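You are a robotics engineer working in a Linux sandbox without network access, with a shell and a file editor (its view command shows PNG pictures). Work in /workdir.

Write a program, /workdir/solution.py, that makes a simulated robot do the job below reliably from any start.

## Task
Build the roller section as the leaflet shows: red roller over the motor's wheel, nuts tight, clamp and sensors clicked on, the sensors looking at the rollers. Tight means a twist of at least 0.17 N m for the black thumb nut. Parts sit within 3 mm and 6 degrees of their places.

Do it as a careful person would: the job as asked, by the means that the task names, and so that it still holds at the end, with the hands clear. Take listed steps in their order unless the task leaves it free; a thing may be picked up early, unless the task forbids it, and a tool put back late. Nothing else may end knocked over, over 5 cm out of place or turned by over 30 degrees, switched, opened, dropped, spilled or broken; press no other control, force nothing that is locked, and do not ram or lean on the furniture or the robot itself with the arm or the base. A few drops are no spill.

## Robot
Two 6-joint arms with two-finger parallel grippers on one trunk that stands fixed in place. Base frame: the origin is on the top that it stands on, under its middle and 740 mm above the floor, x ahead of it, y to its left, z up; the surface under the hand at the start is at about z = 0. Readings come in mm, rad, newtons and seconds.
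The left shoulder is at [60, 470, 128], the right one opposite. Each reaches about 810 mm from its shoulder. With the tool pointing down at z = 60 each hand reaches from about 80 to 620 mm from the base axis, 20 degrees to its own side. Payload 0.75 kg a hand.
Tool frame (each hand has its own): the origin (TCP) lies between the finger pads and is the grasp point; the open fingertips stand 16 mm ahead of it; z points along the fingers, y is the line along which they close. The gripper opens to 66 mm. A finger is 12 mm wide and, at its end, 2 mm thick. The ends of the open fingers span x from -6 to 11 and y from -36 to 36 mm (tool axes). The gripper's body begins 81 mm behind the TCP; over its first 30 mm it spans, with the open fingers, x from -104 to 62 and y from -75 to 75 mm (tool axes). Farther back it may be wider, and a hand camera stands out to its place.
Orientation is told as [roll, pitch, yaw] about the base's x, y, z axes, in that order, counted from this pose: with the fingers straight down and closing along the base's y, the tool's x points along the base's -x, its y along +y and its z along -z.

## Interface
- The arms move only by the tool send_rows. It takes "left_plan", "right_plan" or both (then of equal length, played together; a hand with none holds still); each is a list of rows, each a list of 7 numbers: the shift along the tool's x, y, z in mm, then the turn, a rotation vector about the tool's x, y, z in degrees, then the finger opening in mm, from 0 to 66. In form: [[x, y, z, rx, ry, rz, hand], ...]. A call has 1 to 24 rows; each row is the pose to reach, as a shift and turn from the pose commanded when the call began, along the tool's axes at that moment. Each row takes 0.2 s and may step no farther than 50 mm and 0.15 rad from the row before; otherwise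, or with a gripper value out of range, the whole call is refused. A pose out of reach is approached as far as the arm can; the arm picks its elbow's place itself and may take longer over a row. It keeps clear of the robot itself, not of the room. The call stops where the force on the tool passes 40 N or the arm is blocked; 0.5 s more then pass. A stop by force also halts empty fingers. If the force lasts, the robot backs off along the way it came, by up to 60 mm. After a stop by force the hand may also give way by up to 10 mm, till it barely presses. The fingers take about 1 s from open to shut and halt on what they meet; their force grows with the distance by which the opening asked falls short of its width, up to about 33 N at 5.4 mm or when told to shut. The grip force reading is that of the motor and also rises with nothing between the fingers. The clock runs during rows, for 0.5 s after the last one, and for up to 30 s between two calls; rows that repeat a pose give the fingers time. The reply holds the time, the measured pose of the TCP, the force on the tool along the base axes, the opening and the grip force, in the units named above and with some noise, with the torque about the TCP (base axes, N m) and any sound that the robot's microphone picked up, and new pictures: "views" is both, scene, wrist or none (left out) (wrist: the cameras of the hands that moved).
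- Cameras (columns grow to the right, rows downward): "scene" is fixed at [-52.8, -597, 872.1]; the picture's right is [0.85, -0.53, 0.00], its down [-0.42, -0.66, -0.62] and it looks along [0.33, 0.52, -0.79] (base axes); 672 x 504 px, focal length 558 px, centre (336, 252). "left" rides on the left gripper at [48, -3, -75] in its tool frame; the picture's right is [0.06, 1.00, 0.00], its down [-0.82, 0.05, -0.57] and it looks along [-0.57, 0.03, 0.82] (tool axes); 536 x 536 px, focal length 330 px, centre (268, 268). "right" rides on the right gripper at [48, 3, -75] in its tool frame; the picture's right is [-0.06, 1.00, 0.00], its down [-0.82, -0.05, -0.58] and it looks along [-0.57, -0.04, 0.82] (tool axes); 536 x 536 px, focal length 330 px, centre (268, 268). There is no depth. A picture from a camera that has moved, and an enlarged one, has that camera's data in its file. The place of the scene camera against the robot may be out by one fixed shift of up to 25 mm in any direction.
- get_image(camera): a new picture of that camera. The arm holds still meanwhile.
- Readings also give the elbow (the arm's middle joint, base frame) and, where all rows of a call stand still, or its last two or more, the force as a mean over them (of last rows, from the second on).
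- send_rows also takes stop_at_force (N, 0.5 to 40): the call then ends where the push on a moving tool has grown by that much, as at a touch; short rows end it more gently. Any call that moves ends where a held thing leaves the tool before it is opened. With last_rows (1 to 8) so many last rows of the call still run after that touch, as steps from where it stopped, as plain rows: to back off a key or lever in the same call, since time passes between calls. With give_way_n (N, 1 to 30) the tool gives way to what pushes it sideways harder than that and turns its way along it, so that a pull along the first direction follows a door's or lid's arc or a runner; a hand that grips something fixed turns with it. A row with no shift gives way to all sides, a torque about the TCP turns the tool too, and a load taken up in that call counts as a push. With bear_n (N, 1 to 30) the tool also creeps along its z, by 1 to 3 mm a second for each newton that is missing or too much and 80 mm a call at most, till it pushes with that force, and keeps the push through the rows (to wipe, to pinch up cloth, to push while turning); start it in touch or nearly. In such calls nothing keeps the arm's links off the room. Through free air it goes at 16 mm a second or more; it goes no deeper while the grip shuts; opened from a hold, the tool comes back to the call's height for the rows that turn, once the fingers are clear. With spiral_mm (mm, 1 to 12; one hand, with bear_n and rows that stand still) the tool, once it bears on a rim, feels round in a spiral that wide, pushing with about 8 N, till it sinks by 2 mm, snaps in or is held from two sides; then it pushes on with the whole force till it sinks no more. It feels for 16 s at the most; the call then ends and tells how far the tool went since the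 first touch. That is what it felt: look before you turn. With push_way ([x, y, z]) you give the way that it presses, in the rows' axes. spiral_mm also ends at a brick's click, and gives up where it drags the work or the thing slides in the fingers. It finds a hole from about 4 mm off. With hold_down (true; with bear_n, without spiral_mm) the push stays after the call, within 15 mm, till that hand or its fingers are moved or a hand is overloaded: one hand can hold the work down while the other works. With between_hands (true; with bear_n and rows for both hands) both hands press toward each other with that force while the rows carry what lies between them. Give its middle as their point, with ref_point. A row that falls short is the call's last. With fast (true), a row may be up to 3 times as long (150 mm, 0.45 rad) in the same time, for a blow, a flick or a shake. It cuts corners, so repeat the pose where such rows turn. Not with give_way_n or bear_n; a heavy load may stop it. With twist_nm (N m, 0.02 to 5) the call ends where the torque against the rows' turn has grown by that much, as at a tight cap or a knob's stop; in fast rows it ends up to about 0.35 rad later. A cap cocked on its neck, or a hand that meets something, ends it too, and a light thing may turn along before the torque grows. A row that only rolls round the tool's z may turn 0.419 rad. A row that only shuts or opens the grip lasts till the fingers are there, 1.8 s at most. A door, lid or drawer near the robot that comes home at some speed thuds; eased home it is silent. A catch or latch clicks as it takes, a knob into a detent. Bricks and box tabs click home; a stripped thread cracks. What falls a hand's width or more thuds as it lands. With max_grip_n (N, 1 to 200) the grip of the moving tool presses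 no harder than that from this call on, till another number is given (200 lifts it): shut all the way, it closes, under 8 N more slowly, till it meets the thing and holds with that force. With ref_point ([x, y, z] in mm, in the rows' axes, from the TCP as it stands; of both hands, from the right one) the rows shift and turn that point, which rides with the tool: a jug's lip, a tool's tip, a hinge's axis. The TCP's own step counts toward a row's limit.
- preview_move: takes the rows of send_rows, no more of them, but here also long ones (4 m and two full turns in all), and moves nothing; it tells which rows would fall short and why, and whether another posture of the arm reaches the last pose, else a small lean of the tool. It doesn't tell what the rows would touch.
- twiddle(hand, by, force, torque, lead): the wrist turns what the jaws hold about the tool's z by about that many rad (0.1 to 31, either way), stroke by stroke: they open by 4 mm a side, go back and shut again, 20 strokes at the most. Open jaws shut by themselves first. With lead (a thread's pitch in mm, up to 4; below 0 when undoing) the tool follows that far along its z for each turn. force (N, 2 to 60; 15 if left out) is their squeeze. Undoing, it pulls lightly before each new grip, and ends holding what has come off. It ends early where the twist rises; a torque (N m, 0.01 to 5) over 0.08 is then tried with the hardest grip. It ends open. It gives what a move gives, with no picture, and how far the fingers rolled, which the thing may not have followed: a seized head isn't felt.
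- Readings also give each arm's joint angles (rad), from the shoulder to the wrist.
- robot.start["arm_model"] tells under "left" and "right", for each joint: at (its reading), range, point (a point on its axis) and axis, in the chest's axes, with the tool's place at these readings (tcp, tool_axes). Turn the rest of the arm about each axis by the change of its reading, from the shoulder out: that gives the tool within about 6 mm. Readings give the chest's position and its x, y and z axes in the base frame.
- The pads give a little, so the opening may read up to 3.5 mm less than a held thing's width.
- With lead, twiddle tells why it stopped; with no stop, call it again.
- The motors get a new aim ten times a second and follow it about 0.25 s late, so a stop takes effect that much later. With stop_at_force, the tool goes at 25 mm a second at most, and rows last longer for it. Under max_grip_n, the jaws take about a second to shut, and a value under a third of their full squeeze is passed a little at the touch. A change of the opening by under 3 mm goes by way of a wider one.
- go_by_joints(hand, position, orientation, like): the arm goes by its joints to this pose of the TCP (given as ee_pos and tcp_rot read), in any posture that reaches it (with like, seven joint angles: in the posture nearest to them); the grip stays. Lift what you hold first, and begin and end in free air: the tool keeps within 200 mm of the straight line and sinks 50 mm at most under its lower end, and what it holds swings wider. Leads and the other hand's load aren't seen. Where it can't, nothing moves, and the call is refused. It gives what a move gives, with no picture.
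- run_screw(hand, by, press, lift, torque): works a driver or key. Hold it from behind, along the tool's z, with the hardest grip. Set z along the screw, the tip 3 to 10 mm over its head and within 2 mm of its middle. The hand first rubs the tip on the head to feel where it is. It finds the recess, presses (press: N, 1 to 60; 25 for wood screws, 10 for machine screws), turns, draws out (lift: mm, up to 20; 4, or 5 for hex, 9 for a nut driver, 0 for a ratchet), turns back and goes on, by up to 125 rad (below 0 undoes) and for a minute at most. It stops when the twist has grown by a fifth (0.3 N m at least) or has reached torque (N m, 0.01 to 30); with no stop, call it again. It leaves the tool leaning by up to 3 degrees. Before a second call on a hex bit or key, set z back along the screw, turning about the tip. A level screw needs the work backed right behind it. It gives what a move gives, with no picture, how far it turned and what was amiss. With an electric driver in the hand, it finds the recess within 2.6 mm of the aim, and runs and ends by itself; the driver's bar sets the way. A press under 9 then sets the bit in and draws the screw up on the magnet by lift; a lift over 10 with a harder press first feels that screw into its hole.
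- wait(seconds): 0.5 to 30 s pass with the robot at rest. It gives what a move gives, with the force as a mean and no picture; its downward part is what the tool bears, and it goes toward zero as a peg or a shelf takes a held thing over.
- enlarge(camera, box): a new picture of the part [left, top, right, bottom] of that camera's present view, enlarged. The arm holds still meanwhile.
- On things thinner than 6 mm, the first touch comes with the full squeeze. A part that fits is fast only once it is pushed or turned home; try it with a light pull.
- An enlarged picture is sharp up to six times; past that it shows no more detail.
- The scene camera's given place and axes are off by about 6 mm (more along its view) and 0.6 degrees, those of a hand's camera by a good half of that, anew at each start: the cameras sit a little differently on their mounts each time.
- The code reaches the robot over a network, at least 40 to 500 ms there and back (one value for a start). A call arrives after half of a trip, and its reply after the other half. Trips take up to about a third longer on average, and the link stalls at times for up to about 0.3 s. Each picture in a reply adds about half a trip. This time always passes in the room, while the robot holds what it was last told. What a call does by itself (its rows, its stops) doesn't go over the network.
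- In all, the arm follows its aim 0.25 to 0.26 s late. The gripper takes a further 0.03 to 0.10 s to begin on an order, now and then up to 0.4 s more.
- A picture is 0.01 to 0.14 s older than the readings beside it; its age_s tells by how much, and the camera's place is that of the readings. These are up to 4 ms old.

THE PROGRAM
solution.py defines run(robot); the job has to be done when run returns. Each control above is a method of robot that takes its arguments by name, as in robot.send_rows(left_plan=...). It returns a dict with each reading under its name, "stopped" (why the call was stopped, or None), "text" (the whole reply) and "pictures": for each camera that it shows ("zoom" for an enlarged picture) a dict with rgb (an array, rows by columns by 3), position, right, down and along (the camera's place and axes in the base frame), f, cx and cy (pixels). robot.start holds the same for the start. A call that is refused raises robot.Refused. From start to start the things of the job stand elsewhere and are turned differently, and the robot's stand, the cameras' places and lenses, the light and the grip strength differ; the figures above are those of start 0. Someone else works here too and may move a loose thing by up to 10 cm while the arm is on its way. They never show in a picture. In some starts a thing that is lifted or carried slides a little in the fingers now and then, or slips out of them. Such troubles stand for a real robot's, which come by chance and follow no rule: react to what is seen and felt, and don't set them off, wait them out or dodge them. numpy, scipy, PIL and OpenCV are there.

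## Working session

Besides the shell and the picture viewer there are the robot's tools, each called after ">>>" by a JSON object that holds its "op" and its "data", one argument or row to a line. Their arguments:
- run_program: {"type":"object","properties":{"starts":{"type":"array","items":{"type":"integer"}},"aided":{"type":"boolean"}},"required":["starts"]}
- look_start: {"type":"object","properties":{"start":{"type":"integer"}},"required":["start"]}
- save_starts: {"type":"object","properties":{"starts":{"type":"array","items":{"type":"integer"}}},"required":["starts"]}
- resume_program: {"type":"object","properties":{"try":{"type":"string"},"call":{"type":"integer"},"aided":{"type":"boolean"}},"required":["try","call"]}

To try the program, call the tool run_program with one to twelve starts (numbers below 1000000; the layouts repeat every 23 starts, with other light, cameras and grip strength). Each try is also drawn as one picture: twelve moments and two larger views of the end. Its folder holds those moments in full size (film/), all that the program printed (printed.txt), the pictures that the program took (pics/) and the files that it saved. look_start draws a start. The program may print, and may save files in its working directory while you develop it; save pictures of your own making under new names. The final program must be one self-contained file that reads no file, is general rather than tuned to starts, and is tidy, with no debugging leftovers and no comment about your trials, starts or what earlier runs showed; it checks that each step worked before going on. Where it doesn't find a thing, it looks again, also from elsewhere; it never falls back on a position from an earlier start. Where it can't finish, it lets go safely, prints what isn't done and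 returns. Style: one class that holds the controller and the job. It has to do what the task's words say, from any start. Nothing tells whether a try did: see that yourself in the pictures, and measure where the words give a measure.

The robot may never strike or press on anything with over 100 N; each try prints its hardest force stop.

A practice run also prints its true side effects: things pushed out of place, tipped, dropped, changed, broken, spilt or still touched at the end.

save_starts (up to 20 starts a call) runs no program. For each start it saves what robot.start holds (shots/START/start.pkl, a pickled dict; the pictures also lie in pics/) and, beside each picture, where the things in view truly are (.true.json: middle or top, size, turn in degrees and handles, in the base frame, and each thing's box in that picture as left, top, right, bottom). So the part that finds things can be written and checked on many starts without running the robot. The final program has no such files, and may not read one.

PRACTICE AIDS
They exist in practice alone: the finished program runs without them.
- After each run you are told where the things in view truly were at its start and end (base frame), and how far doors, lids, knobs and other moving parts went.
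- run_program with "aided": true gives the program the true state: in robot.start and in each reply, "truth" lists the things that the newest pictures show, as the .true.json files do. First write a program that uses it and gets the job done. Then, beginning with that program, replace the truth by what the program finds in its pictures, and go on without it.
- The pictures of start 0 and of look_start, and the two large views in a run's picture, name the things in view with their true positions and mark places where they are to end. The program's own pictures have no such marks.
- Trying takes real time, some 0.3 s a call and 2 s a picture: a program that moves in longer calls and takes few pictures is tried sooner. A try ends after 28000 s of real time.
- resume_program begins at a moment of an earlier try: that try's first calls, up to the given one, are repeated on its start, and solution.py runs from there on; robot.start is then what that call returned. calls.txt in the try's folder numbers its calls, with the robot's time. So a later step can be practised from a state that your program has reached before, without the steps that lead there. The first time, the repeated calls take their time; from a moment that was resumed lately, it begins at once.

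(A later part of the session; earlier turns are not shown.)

View /tmp/a.png

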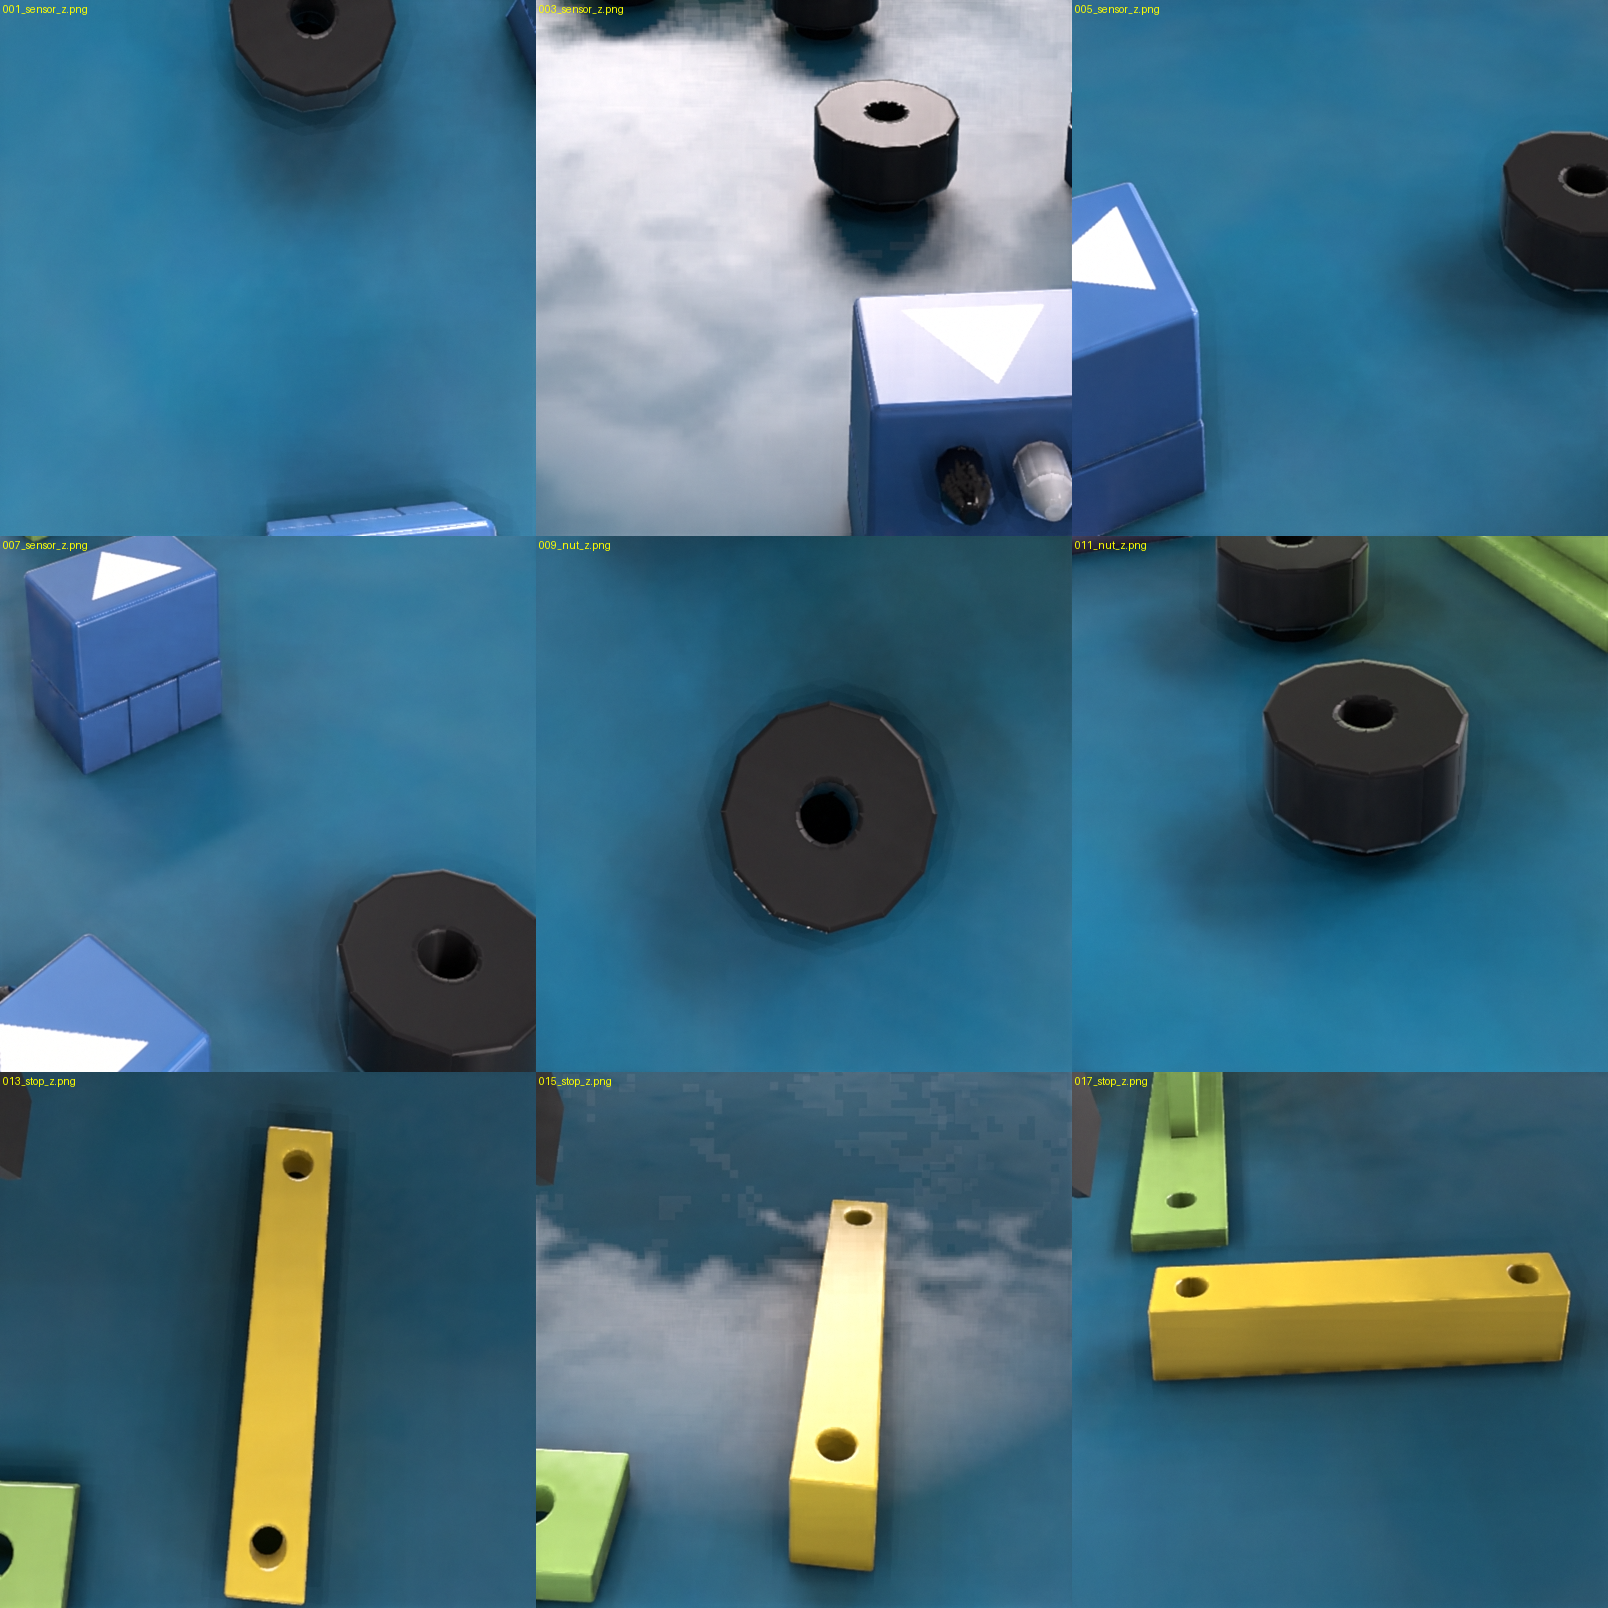

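View /tmp/b.png

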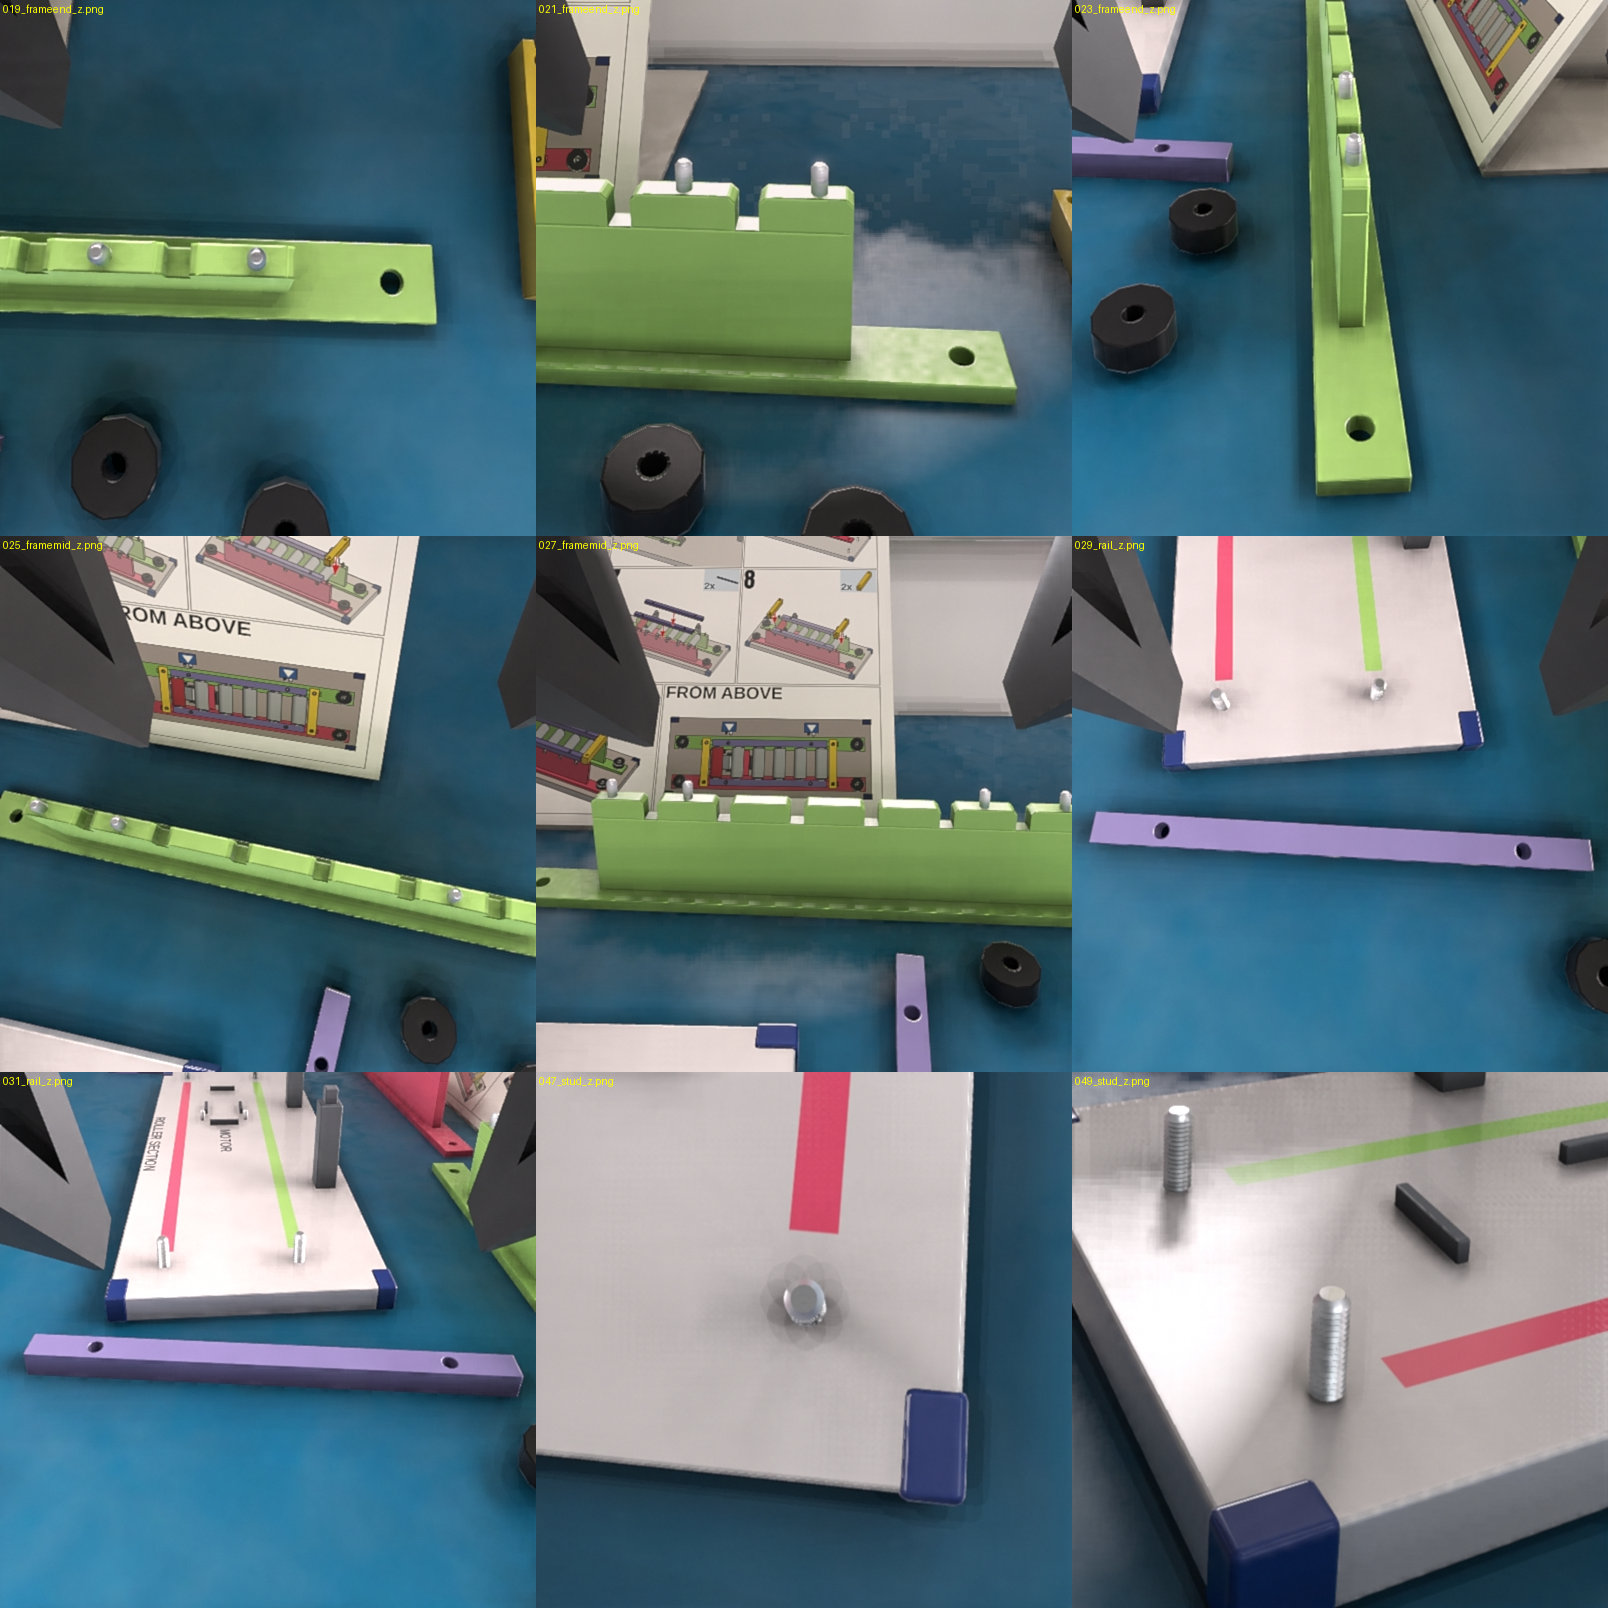

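View /tmp/c.png

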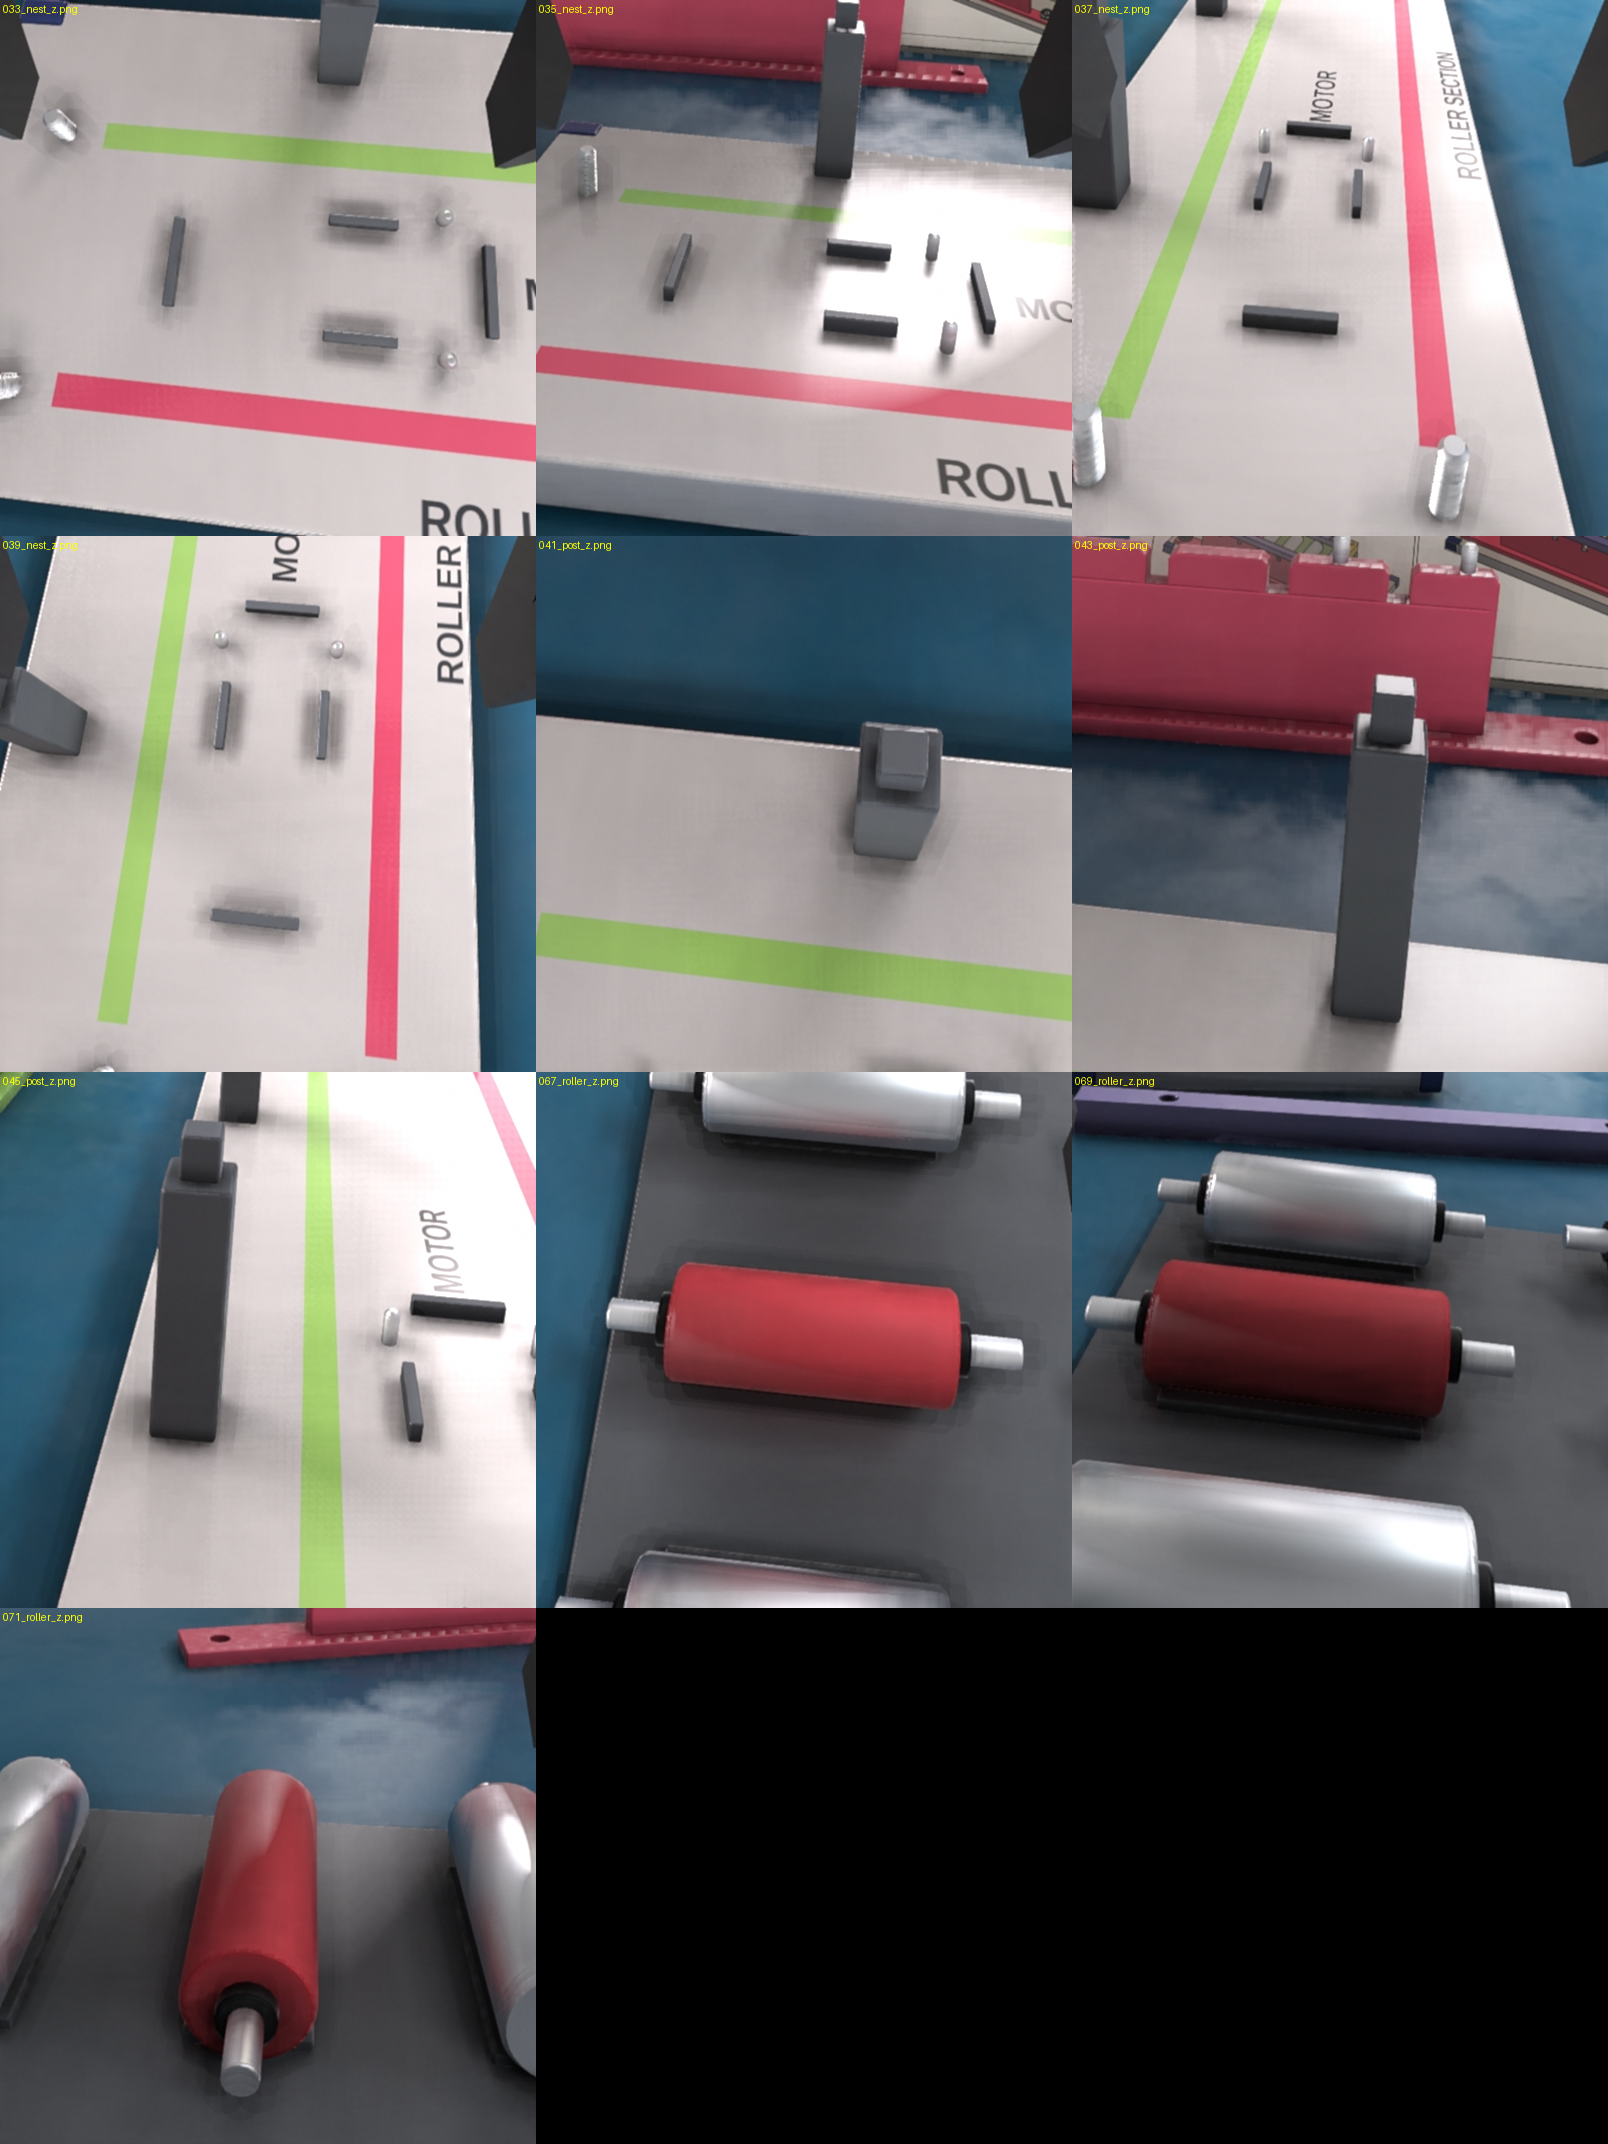

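View /tmp/d.png

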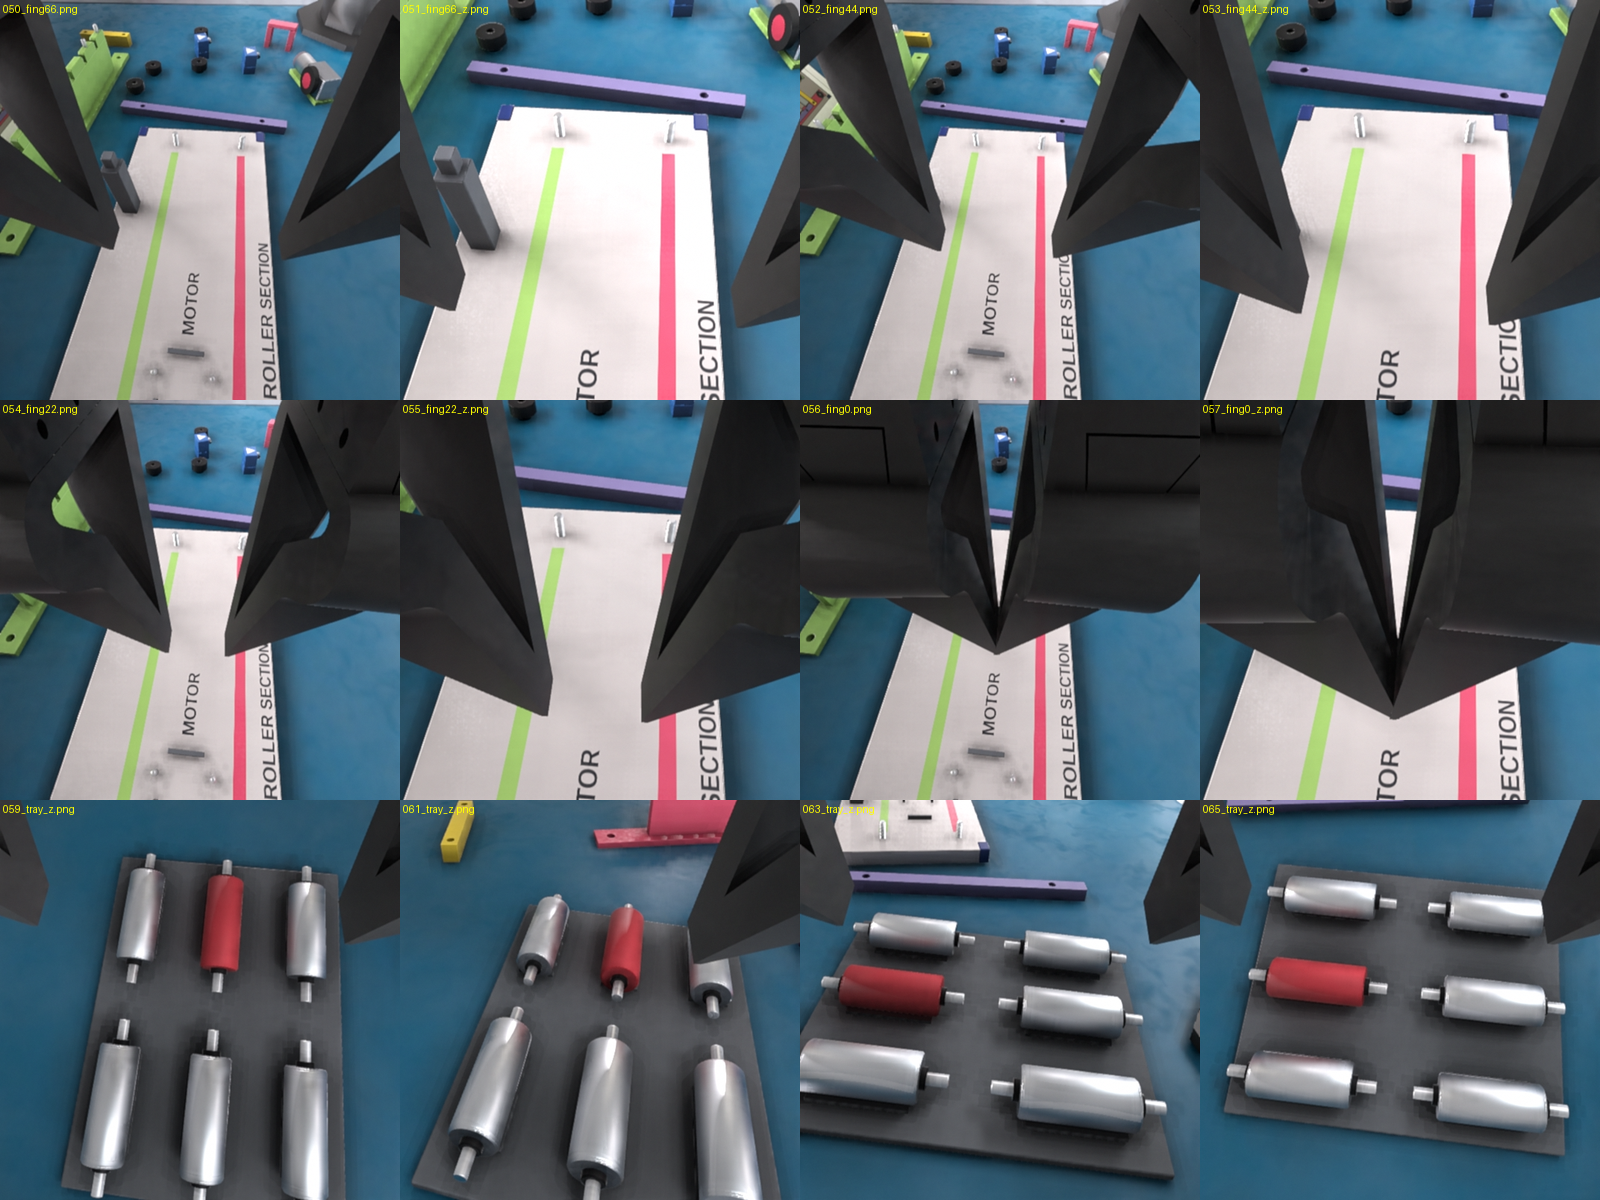

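```bash
cd /workdir; cat > dev/vis.py <<'EOF'
import numpy as np
import cv2
from types import SimpleNamespace as Bag
from scipy.spatial import ConvexHull
from scipy.spatial.transform import Rotation


# ---------------------------------------------------------------- poses
def pose(at=(0, 0, 0), turn=None):
    """4x4 pose from a position and a rotation matrix."""
    T = np.eye(4)
    T[:3, 3] = at
    if turn is not None:
        T[:3, :3] = turn
    return T


def rot(vector):
    return Rotation.from_rotvec(np.array(vector, float)).as_matrix()


def flat(x, y, z=0.0, yaw=0.0):
    """An upright pose; yaw in degrees."""
    return pose((x, y, z), rot((0, 0, np.radians(yaw))))


def inv(T):
    return pose(-T[:3, :3].T @ T[:3, 3], T[:3, :3].T)


def put(T, points):
    return np.asarray(points, float) @ T[:3, :3].T + T[:3, 3]


def step(six):
    """Pose from a shift (mm) and a rotation vector (rad)."""
    return pose(six[:3], rot(six[3:]))


def six(T):
    return np.r_[T[:3, 3], Rotation.from_matrix(T[:3, :3]).as_rotvec()]


def skew(v):
    return np.array([[0, -v[2], v[1]], [v[2], 0, -v[0]], [-v[1], v[0], 0]])


def adjoint(T):
    """Carries a small step in T's own axes over to the axes that T is given in."""
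    R = T[:3, :3]
    return np.block([[R, skew(T[:3, 3]) @ R], [np.zeros((3, 3)), R]])


def spread(mm, degrees):
    """Covariance of a small step with these standard deviations."""
    return np.diag(np.r_[np.ones(3) * mm, np.radians(np.ones(3) * degrees)] ** 2)


def unit(v):
    return v / (np.linalg.norm(v, axis=-1, keepdims=True) + 1e-12)


def yaw_of(T):
    return np.degrees(np.arctan2(T[1, 0], T[0, 0]))


def wrap(degrees, period=360.0):
    return (degrees + period / 2) % period - period / 2


# ---------------------------------------------------------------- solids
COLOURS = dict(mat=(35, 105, 140), plate=(215, 210, 210), pink=(215, 70, 100), green=(150, 195, 90),
               navy=(40, 45, 100), grey=(80, 80, 84), steel=(185, 185, 190), gear=(135, 135, 142),
               black=(36, 36, 38), red=(180, 45, 52), purple=(135, 120, 180), yellow=(215, 180, 55),
               blue=(60, 100, 180), white=(245, 245, 245), cap=(125, 108, 115), tray=(72, 72, 76),
               finger=(38, 38, 38), hole=(60, 60, 60))
PAINT = {name: k for k, name in enumerate(COLOURS)}
LOG_COLOUR = np.log(np.array(list(COLOURS.values()), float) + 12)
OPPONENT = np.array([[0.33, 0.33, 0.33], [0.7, -0.7, 0.0], [0.4, 0.4, -0.8]])


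def hull(paint, corners, edges=()):
    """A convex solid; edges are pairs of corner numbers."""
    corners = np.array(corners, float)
    planes = np.unique(np.round(ConvexHull(corners).equations, 7), axis=0)
    return Bag(paint=PAINT[paint], corners=corners, planes=planes, edges=list(edges), radius=None)


def prism(paint, outline, low, high, axis=2):
    """A convex outline drawn out from low to high along an axis."""
    n = len(outline)
    corners = [np.insert(np.array(p, float), axis, h) for h in (low, high) for p in outline]
    edges = [(a + k, a + (k + 1) % n) for a in (0, n) for k in range(n)] + [(k, k + n) for k in range(n)]
    return hull(paint, corners, edges)


def box(paint, x0, x1, y0, y1, z0, z1):
    return prism(paint, [(x0, y0), (x1, y0), (x1, y1), (x0, y1)], z0, z1)


def rod(paint, a, b, radius, rims=True):
    a, b = np.array(a, float), np.array(b, float)
    axis = unit(b - a)
    u = unit(np.cross(axis, (0.3, 0.5, 0.8)))
    v = np.cross(axis, u)
    corners = np.array([e + radius * (i * u + j * v) for e in (a, b) for i in (-1, 1) for j in (-1, 1)])
    return Bag(paint=PAINT[paint], corners=corners, a=a, b=b, axis=axis, u=u, v=v, radius=radius, rims=rims)


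def shape(solids, counts=None):
    """A rigid set of solids with points strewn along its edges."""
    points, ways, owner, serial, numbers = [], [], [], [], []
    for k, s in enumerate(solids):
        if s.radius is None:
            lines = [(s.corners[i], s.corners[j]) for i, j in s.edges]
        else:
            lines = [(s.a, None), (s.b, None)] * s.rims
        for a, b in lines:
            length = 2 * np.pi * s.radius if b is None else np.linalg.norm(b - a) - 1.0
            n = int(length / 0.5) if counts is None else counts[len(numbers)]
            numbers.append(n)
            if n < 1:
                continue
            t = (np.arange(n)[:, None] + 0.5) / n
            if b is None:
                cos, sin = np.cos(2 * np.pi * t), np.sin(2 * np.pi * t)
                points.append(a + s.radius * (cos * s.u + sin * s.v))
                ways.append(cos * s.v - sin * s.u)
            else:
                points.append(a + unit(b - a) * (0.5 + t * length))
                ways.append(np.tile(unit(b - a), (n, 1)))
            owner.append(np.full(n, k))
            serial.append(np.arange(n) - n // 2)
    corners = np.vstack([s.corners for s in solids])
    join = lambda parts, width: np.concatenate(parts) if parts else np.zeros((0,) + width, int)
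    return Bag(solids=solids, points=join(points, (3,)), ways=join(ways, (3,)), owner=join(owner, ()),
               serial=join(serial, ()), counts=numbers, low=corners.min(0), high=corners.max(0))


# ---------------------------------------------------------------- pictures
def project(picture, points):
    """Pixel places (edges of pixels are whole numbers) of points in camera axes."""
    z = np.maximum(points[..., 2:], 1e-3)
    return picture.f * points[..., :2] / z + picture.centre


def rays(picture, pixels):
    pixels = np.asarray(pixels, float)
    return np.concatenate([(pixels - picture.centre) / picture.f, np.ones(pixels.shape[:-1] + (1,))], -1)


def as_picture(raw):
    rgb = np.asarray(raw["rgb"])
    return Bag(rgb=rgb, f=float(raw["f"]), centre=np.array([raw["cx"], raw["cy"]], float),
               size=np.array(rgb.shape[1::-1]), soft=cv2.GaussianBlur(rgb.astype(np.float32), (0, 0), 0.7))


def trace(scene, picture, pixels):
    """What each pixel's ray meets first: depth, paint, number of the thing, and surface normal."""
    directions = rays(picture, pixels)
    n = len(directions)
    depth, paint, thing, normal = np.full(n, 1e6), np.zeros(n, int), np.full(n, -1), np.zeros((n, 3))
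    for number, (model, T) in enumerate(scene):
        origin, local = inv(T)[:3, 3], directions @ T[:3, :3]
        for s in model.solids:
            seen = put(T, s.corners)
            if seen[:, 2].max() < 1:
                continue
            if seen[:, 2].min() > 1:
                uv = project(picture, seen)
                (u0, v0), (u1, v1) = uv.min(0), uv.max(0)
                i = np.flatnonzero((pixels[:, 0] > u0) & (pixels[:, 0] < u1) & (pixels[:, 1] > v0) & (pixels[:, 1] < v1))
                if not len(i):
                    continue
            else:
                i = np.arange(n)
            near, far, face = pierce(s, origin, local[i])
            hit = (near < far) & (near > 0) & (near < depth[i])
            i = i[hit]
            depth[i], paint[i], thing[i], normal[i] = near[hit], s.paint, number, face[hit] @ T[:3, :3].T
    return depth, paint, thing, normal


def pierce(s, origin, directions):
    """Where rays enter and leave a solid, and the normal where they enter."""
    if s.radius is None:
        slope = directions @ s.planes[:, :3].T
        t = -(s.planes[:, :3] @ origin + s.planes[:, 3]) / np.where(np.abs(slope) < 1e-9, 1e-9, slope)
        enter = np.where(slope < -1e-9, t, -1e9)
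        return enter.max(1), np.where(slope >= -1e-9, t, 1e9).min(1), s.planes[enter.argmax(1), :3]
    start = origin - s.a
    h, slope = start @ s.axis, directions @ s.axis + 1e-12
    o, d = start - h * s.axis, directions - slope[:, None] * s.axis
    a, b = (d * d).sum(1) + 1e-12, d @ o
    square = b * b - a * (o @ o - s.radius ** 2)
    root = np.sqrt(np.maximum(square, 0))
    side, ends = (-b - root) / a, np.array([-h / slope, (np.linalg.norm(s.b - s.a) - h) / slope])
    face = np.where((side > ends.min(0))[:, None], (o + side[:, None] * d) / s.radius,
                    -np.sign(slope)[:, None] * s.axis)
    return np.maximum(side, ends.min(0)), np.where(square > 0, np.minimum((-b + root) / a, ends.max(0)), -1e9), face


def outline_points(model, eye):
    """Edge points of a model, with the sides of its rods as seen from the eye."""
    points, ways, owner, serial = [model.points], [model.ways], [model.owner], [model.serial]
    for k, s in enumerate(model.solids):
        if s.radius is None:
            continue
        off = eye - s.a - ((eye - s.a) @ s.axis) * s.axis
        distance, n = np.linalg.norm(off), int(round(np.linalg.norm(s.b - s.a))) * 2 - 1
        if distance < 1.2 * s.radius or n < 2:
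            continue
        cos = s.radius / distance
        for side in (-1, 1):
            out = cos * off / distance + side * np.sqrt(1 - cos * cos) * np.cross(s.axis, off / distance)
            points.append(s.a + s.radius * out + (np.arange(n)[:, None] + 1) / (n + 1) * (s.b - s.a))
            ways.append(np.tile(s.axis, (n, 1)))
            owner.append(np.full(n, k))
            serial.append(np.arange(n) - n // 2)
    return [np.concatenate(a) for a in (points, ways, owner, serial)]


def visible_edges(picture, model, T, others, gap=5.0):
    """Points on the model's edges that this picture should show, with the paints on both sides."""
    points, ways, owner, serial = outline_points(model, inv(T)[:3, 3])
    seen = put(T, points)
    uv = project(picture, seen)
    along = project(picture, seen + 0.5 * ways @ T[:3, :3].T) - uv
    every = np.maximum(1, np.round(gap / (np.linalg.norm(along, axis=1) + 1e-6)))
    i = np.flatnonzero((seen[:, 2] > 15) & (uv > 4).all(1) & (uv < picture.size - 4).all(1) & (serial % every == 0))
    uv, seen, across = uv[i], seen[i], unit(along[i]) @ np.array([[0, 1.0], [-1, 0]])
    offsets = np.array([-2.5, -0.4, 0.4, 2.5])
    hits = trace([(model, T)] + list(others), picture, (uv + offsets[:, None, None] * across).reshape(-1, 2))
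    depth, paint, thing, normal = (a.reshape((4, len(i)) + a.shape[1:]) for a in hits)
    own = (thing[1:3] == 0) & (np.abs(depth[1:3] - seen[:, 2]) < 1.0 + 4 * seen[:, 2] / picture.f)
    front = depth[1:3].min(0) > seen[:, 2] - 1.5 - 8 * seen[:, 2] / picture.f
    bent = (normal[1] * normal[2]).sum(1) < 0.6
    clear = (paint[0] == paint[1]) & (paint[2] == paint[3]) & (paint != PAINT["finger"]).all(0)
    k = own.any(0) & front & clear & ((paint[1] != paint[2]) | bent)
    return Bag(points=points[i][k], uv=uv[k], across=across[k], before=paint[1][k], after=paint[2][k],
               owner=owner[i][k], index=i[k], picture=picture)


def find_edges(e, reach):
    """Along each point's normal: how good an edge of the expected colours lies at each offset."""
    offsets = np.arange(-reach - 3, reach + 4, dtype=np.float32)
    along = e.across @ np.array([[0, 1.0], [-1, 0]])
    grid = (e.uv - 0.5)[:, None] + offsets[:, None] * e.across[:, None]
    line = sum(cv2.remap(e.picture.soft, (grid + t * along[:, None]).astype(np.float32), None, cv2.INTER_LINEAR,
                         borderMode=cv2.BORDER_REPLICATE) for t in (-1.5, 0, 1.5)) / 3
    slope = np.linalg.norm((line[:, 2:] - line[:, :-2]) @ OPPONENT.T, axis=2)
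    left, middle, right = slope[:, 1:-3], slope[:, 2:-2], slope[:, 3:-1]
    peak = (middle >= left) & (middle > right)
    place = offsets[3:-3] + np.where(peak, 0.5 * (left - right) / np.minimum(left - 2 * middle + right, -1e-6), 0)
    logs = np.log(line + 12) @ OPPONENT.T
    change = (logs[:, 5:-1] + logs[:, 6:] - logs[:, 1:-5] - logs[:, :-6]) / 2
    expected = (LOG_COLOUR[e.after] - LOG_COLOUR[e.before]) @ OPPONENT.T
    weights = np.array([0.6, 1, 1])
    agree = (unit(change * weights) * unit(expected * weights)[:, None]).sum(2)
    sure = np.clip(np.linalg.norm(expected * weights, axis=1) / 0.3, 0, 1)[:, None]
    plain = 0.5 * unit(change)[..., 0] ** 2
    match = sure * (0.05 + 0.95 * np.clip(agree, 0, 1) ** 2) + (1 - sure) * plain
    strength = (middle / (line[:, 3:-3].mean(2) + 40)) ** 2
    quality = peak * match * strength / (strength + 0.06 ** 2) * (0.4 + 0.6 * middle / (middle.max(1, keepdims=True) + 1e-6))
    best = np.argsort(-quality, axis=1)[:, :5]
    e.offset, e.quality = np.take_along_axis(place, best, 1), np.take_along_axis(quality, best, 1)
    e.sure = sure[:, 0]


def edge_slopes(e, T):
    """How far each edge point moves across its edge (px) for a small step of the thing in its own axes."""
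    seen = put(T, e.points)
    pull = np.c_[e.across, -(e.across * seen[:, :2]).sum(1) / seen[:, 2]] * e.picture.f / seen[:, 2:]
    pull = pull @ T[:3, :3]
    return np.c_[pull, np.cross(e.points, pull)]


def gather(pictures, model, T, others, cov, most):
    """Edge candidates from all pictures, searched as far as the covariance asks for."""
    found = []
    for picture in pictures:
        e = visible_edges(picture, model, T, others)
        if len(e.uv) < 3:
            continue
        e.slopes = edge_slopes(e, T)
        doubt = np.sqrt(np.einsum("ni,ij,nj->n", e.slopes, cov, e.slopes))
        find_edges(e, int(np.clip(2.5 * np.percentile(doubt, 80) + 3, 4, most)))
        e.blur = np.hypot(0.5, 0.1 * picture.f / put(T, e.points)[:, 2])
        found.append(e)
    if not found:
        return None
    names = ("slopes", "offset", "quality", "blur", "sure", "owner")
    return Bag(parts=found, **{n: np.concatenate([getattr(e, n) for e in found]) for n in names})


def settle(g, starts, lean, information, widths):
    """Robust least squares from several starting steps at once, with a shrinking tolerance."""
    steps = np.array(starts)
    outer = (g.slopes[:, :, None] * g.slopes[:, None]).reshape(-1, 36)
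    worth = min(1.0, 60 / len(g.blur))
    for width in widths:
        tolerance = np.hypot(g.blur, width)
        miss = g.offset - (steps @ g.slopes.T)[..., None]
        belief = g.quality * np.exp(-0.5 * (miss / tolerance[:, None]) ** 2)
        total = belief.sum(2)
        weight = worth * total / (total + 0.15) / tolerance ** 2
        miss = (belief * miss).sum(2) / (total + 1e-9)
        normal = (weight @ outer).reshape(-1, 6, 6)
        pull = (weight * miss) @ g.slopes - (steps + lean) @ information
        steps = steps + np.linalg.solve(normal + information, pull[..., None])[..., 0]
    merit = worth * np.log(total + 0.15).sum(1) - 0.5 * np.einsum("ki,ij,kj->k", steps + lean, information, steps + lean)
    k = merit.argmax()
    return steps[k], normal[k], total[k]


def fit(pictures, model, guess, cov, others=()):
    """Pose of a model in camera axes from its edges, starting at a guess with this covariance."""
    T, information, doubt = guess, np.linalg.inv(cov), cov
    draws = np.random.default_rng(0).standard_normal((40, 6))
    result = Bag(T=guess, cov=cov, information=np.zeros((6, 6)), support=0.0, count=0, edges=None)
    for turn in range(3):
        g = gather(pictures, model, T, others, doubt, (40, 14, 6)[turn])
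        if g is None:
            break
        wide = np.sqrt(np.median(np.einsum("ni,ij,nj->n", g.slopes, doubt, g.slopes)))
        starts = np.vstack([np.zeros(6), draws[:(40, 8, 0)[turn]] @ np.linalg.cholesky(doubt).T])
        widths = np.r_[np.geomspace(np.clip(0.6 * wide, 0.6, 10), 0.5, (9, 6, 2)[turn]), 0, 0, 0]
        move, normal, total = settle(g, starts, six(inv(guess) @ T), information, widths)
        T = T @ step(move)
        after = np.linalg.inv(normal + information)
        doubt = doubt * 0.06 + after
        support = (g.sure * np.clip(total / 0.25, 0, 1)).sum() / (g.sure.sum() + 3)
        result = Bag(T=T, cov=after, information=normal, support=support, count=int(g.sure.sum()), edges=g)
        g.total = total
    return result
EOF
cat > dev/mods.py <<'EOF'
from vis import *
P0=dict(
 plate=dict(L=190,y0=-62,y1=80,t=12,sx=160,sy=35,sr=3,sh=18,sl=148,sw=4,px=75,py=66,pw=7,ph=60,gw=4,gh=9,cx=16,cy=10,co=0.5,ct=0.5,
            r0=-120,r1=-32,rw=1.25,rl=13,rh=5,rm=0,s0=-76,s1=-56,sa=-16,sb=16,kx=-44,ka=-18,kb=18,kr=2,kh=8),
 frame=dict(L=174,w=12,t=5,hx=160,hr=3.5,wl=124,ww=4,sb=52,top=61,sw=3.5,ch=2,pitch=38,p1=76,p2=115,pr=2.5,ph=69),
 rail=dict(L=105,w=6,h=12,hx=76,hr=3),
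 stop=dict(L=43,w=7,h=18,hx=35,hr=3),
 clamp=dict(L=22,w=8,h=36,t=5,inner=14),
 nut=dict(r=12.5,z0=4,h=15,br=7,hr=3.3),
 roller=dict(r=11,L=28,cr=5.5,cl=30.5,ar=3,al=40),
 motor=dict(x0=-42,x1=42,w=13,t=4,g0=-40,g1=4,gw=11,gh=34,cz=18,cr=12,c1=36,c2=41,wx=-20,wz=24,wr=16,w0=13,w1=21,hr=7.5),
 sensor=dict(w=13,d=9,h=28,lx=4.5,lz=19,lr=2.5,ll=14,ta=8,tb=6,tc=-6),
)
def plate(p):
    p=Bag(**p); S=[box('plate',-p.L,p.L,p.y0,p.y1,-p.t,0)]
    for s,c in ((-1,'pink'),(1,'green')):
        S.append(box(c,-p.sl,p.sl,s*p.sy-p.sw,s*p.sy+p.sw,-0.5,0.03))
        for e in (-1,1):
            S.append(rod('steel',(e*p.sx,s*p.sy,0),(e*p.sx,s*p.sy,p.sh),p.sr))
            ye=p.y0 if s<0 else p.y1
            S.append(box('navy',e*(p.L-p.cx),e*(p.L+p.co),ye-s*p.cy,ye+s*p.co,-p.t,p.ct))
        S.append(box('grey',s*p.px-p.pw,s*p.px+p.pw,p.py-p.pw,p.py+p.pw,0,p.ph))
        S.append(box('grey',s*p.px-p.gw,s*p.px+p.gw,p.py-p.gw,p.py+p.gw,p.ph,p.ph+p.gh))
    for x in (p.r0,p.r1): S.append(box('grey',x-p.rw,x+p.rw,p.rm-p.rl,p.rm+p.rl,0,p.rh))
    for y in (p.sa,p.sb): S.append(box('grey',p.s0,p.s1,y-p.rw,y+p.rw,0,p.rh))
    for y in (p.ka,p.kb): S.append(rod('steel',(p.kx,y,0),(p.kx,y,p.kh),p.kr))
    return S
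def frame(p,c='green'):
    p=Bag(**p); S=[box(c,-p.L,p.L,-p.w,p.w,0,p.t),box(c,-p.wl,p.wl,-p.ww,p.ww,p.t,p.sb)]
    xs=[-p.wl-p.sw]+[(k-2.5)*p.pitch for k in range(6)]+[p.wl+p.sw]
    for a,b in zip(xs[:-1],xs[1:]):
        a+=p.sw;b-=p.sw
        S.append(prism(c,[(a,p.sb),(b,p.sb),(b,p.top-p.ch),(b-p.ch,p.top),(a+p.ch,p.top),(a,p.top-p.ch)],-p.ww,p.ww,1))
    for s in (-1,1):
        S.append(rod('hole',(s*p.hx,0,p.t-0.1),(s*p.hx,0,p.t+0.02),p.hr))
        for x in (p.p1,p.p2): S.append(rod('steel',(s*x,0,p.top),(s*x,0,p.ph-1),p.pr))
    return S
def rail(p):
    p=Bag(**p); return [box('purple',-p.L,p.L,-p.w,p.w,0,p.h)]+[rod('hole',(s*p.hx,0,p.h-.1),(s*p.hx,0,p.h+.02),p.hr) for s in (-1,1)]
def stop(p):
    p=Bag(**p); return [box('yellow',-p.w,p.w,-p.L,p.L,0,p.h)]+[rod('hole',(0,s*p.hx,p.h-.1),(0,s*p.hx,p.h+.02),p.hr) for s in (-1,1)]
def clamp(p):
    p=Bag(**p); return [box('pink',-p.w,p.w,-p.L,p.L,p.h-p.t,p.h)]+[box('pink',-p.w,p.w,s*p.inner,s*p.L,0,p.h-p.t) for s in (-1,1)]
def nut(p):
    p=Bag(**p); a=np.radians(np.arange(12)*30)
    return [prism('black',np.c_[np.cos(a),np.sin(a)]*p.r,p.z0,p.h),rod('black',(0,0,0),(0,0,p.z0),p.br)]
def roller(p,c='red'):
    p=Bag(**p); return [rod(c,(0,-p.L,0),(0,p.L,0),p.r),rod('black',(0,-p.cl,0),(0,p.cl,0),p.cr),rod('steel',(0,-p.al,0),(0,p.al,0),p.ar)]
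def motor(p):
    p=Bag(**p); return [box('green',p.x0,p.x1,-p.w,p.w,0,p.t),box('gear',p.g0,p.g1,-p.gw,p.gw,p.t,p.gh),rod('steel',(p.g1,0,p.cz),(p.c1,0,p.cz),p.cr),rod('cap',(p.c1,0,p.cz),(p.c2,0,p.cz),p.cr),
        rod('black',(p.wx,p.w0,p.wz),(p.wx,p.w1,p.wz),p.wr),rod('pink',(p.wx,p.w1-.1,p.wz),(p.wx,p.w1+.1,p.wz),p.hr)]
def sensor(p):
    p=Bag(**p); return [box('blue',-p.w,p.w,-p.d,p.d,0,p.h),prism('white',[(-p.ta,p.tb),(0,p.tc),(p.ta,p.tb)],p.h-.1,p.h+.03),
        rod('black',(-p.lx,-p.d,p.lz),(-p.lx,-p.ll,p.lz),p.lr),rod('steel',(p.lx,-p.d,p.lz),(p.lx,-p.ll,p.lz),p.lr)]
MAKE=dict(plate=plate,frame=frame,rail=rail,stop=stop,clamp=clamp,nut=nut,roller=roller,motor=motor,sensor=sensor)
EOF
cat > dev/util.py <<'EOF'
import pickle
from vis import *
from PIL import Image, ImageDraw
def camT(p): 
    R=np.array([p['right'],p['down'],p['along']],float).T
    return pose(p['position'],Rotation.from_matrix(R).as_matrix())
def load(d): return pickle.load(open(f'/workdir/runs/{d}/log.pkl','rb'))
def overlay(pic,items,others=(),scale=1,rot=True,text=None,g=None):
    im=Image.fromarray(pic.rgb).resize(tuple(int(x) for x in pic.size*scale),Image.BICUBIC); d=ImageDraw.Draw(im)
    for k,(m,T) in enumerate(items):
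        e=visible_edges(pic,m,T,list(others)+[it for j,it in enumerate(items) if j!=k],gap=3)
        for u,v in e.uv*scale: d.rectangle([u-.5,v-.5,u+.5,v+.5],fill=[(255,255,0),(0,255,255),(255,128,0)][k%3])
    if rot: im=im.rotate(180)
    if text: ImageDraw.Draw(im).text((3,3),text,fill=(255,255,255))
    return im
def mont(ims,cols,out='/tmp/a.png',size=None):
    if size: ims=[i.resize((size,int(size*i.height/i.width)),Image.LANCZOS) for i in ims]
    w=max(i.width for i in ims);h=max(i.height for i in ims)
    M=Image.new('RGB',(cols*w,h*((len(ims)+cols-1)//cols)))
    for k,im in enumerate(ims): M.paste(im,((k%cols)*w,(k//cols)*h))
    M.save(out)
EOF
cd dev; cat > t1.py <<'EOF'
from util import *
# bird's-eye views of the plate from the read camera poses
L=load('005_start0')
ims=[]
for i in (0,5,10):
    p=L[i]['pic']; pic=as_picture(p); T=camT(p)
    xs,ys=np.meshgrid(np.arange(420,200,-1/3),np.arange(280,-200,-1/3),indexing='ij')
    X=np.stack([xs,ys,np.full_like(xs,12)],-1)
    uv=project(pic,put(inv(T),X))-0.5
    im=Image.fromarray(cv2.remap(pic.rgb,uv.astype(np.float32),None,cv2.INTER_CUBIC)); d=ImageDraw.Draw(im)
    for x in range(200,420,20): d.line([0,(420-x)*3,12,(420-x)*3],fill='yellow'); d.text((14,(420-x)*3),str(x))
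    for y in range(-200,280,20): d.line([(280-y)*3,0,(280-y)*3,12],fill='yellow'); d.text(((280-y)*3,14),str(y))
    ims.append(im)
mont([ims[0],ims[2]],1)
EOF
python3 t1.py
```

```text
(no output)
```

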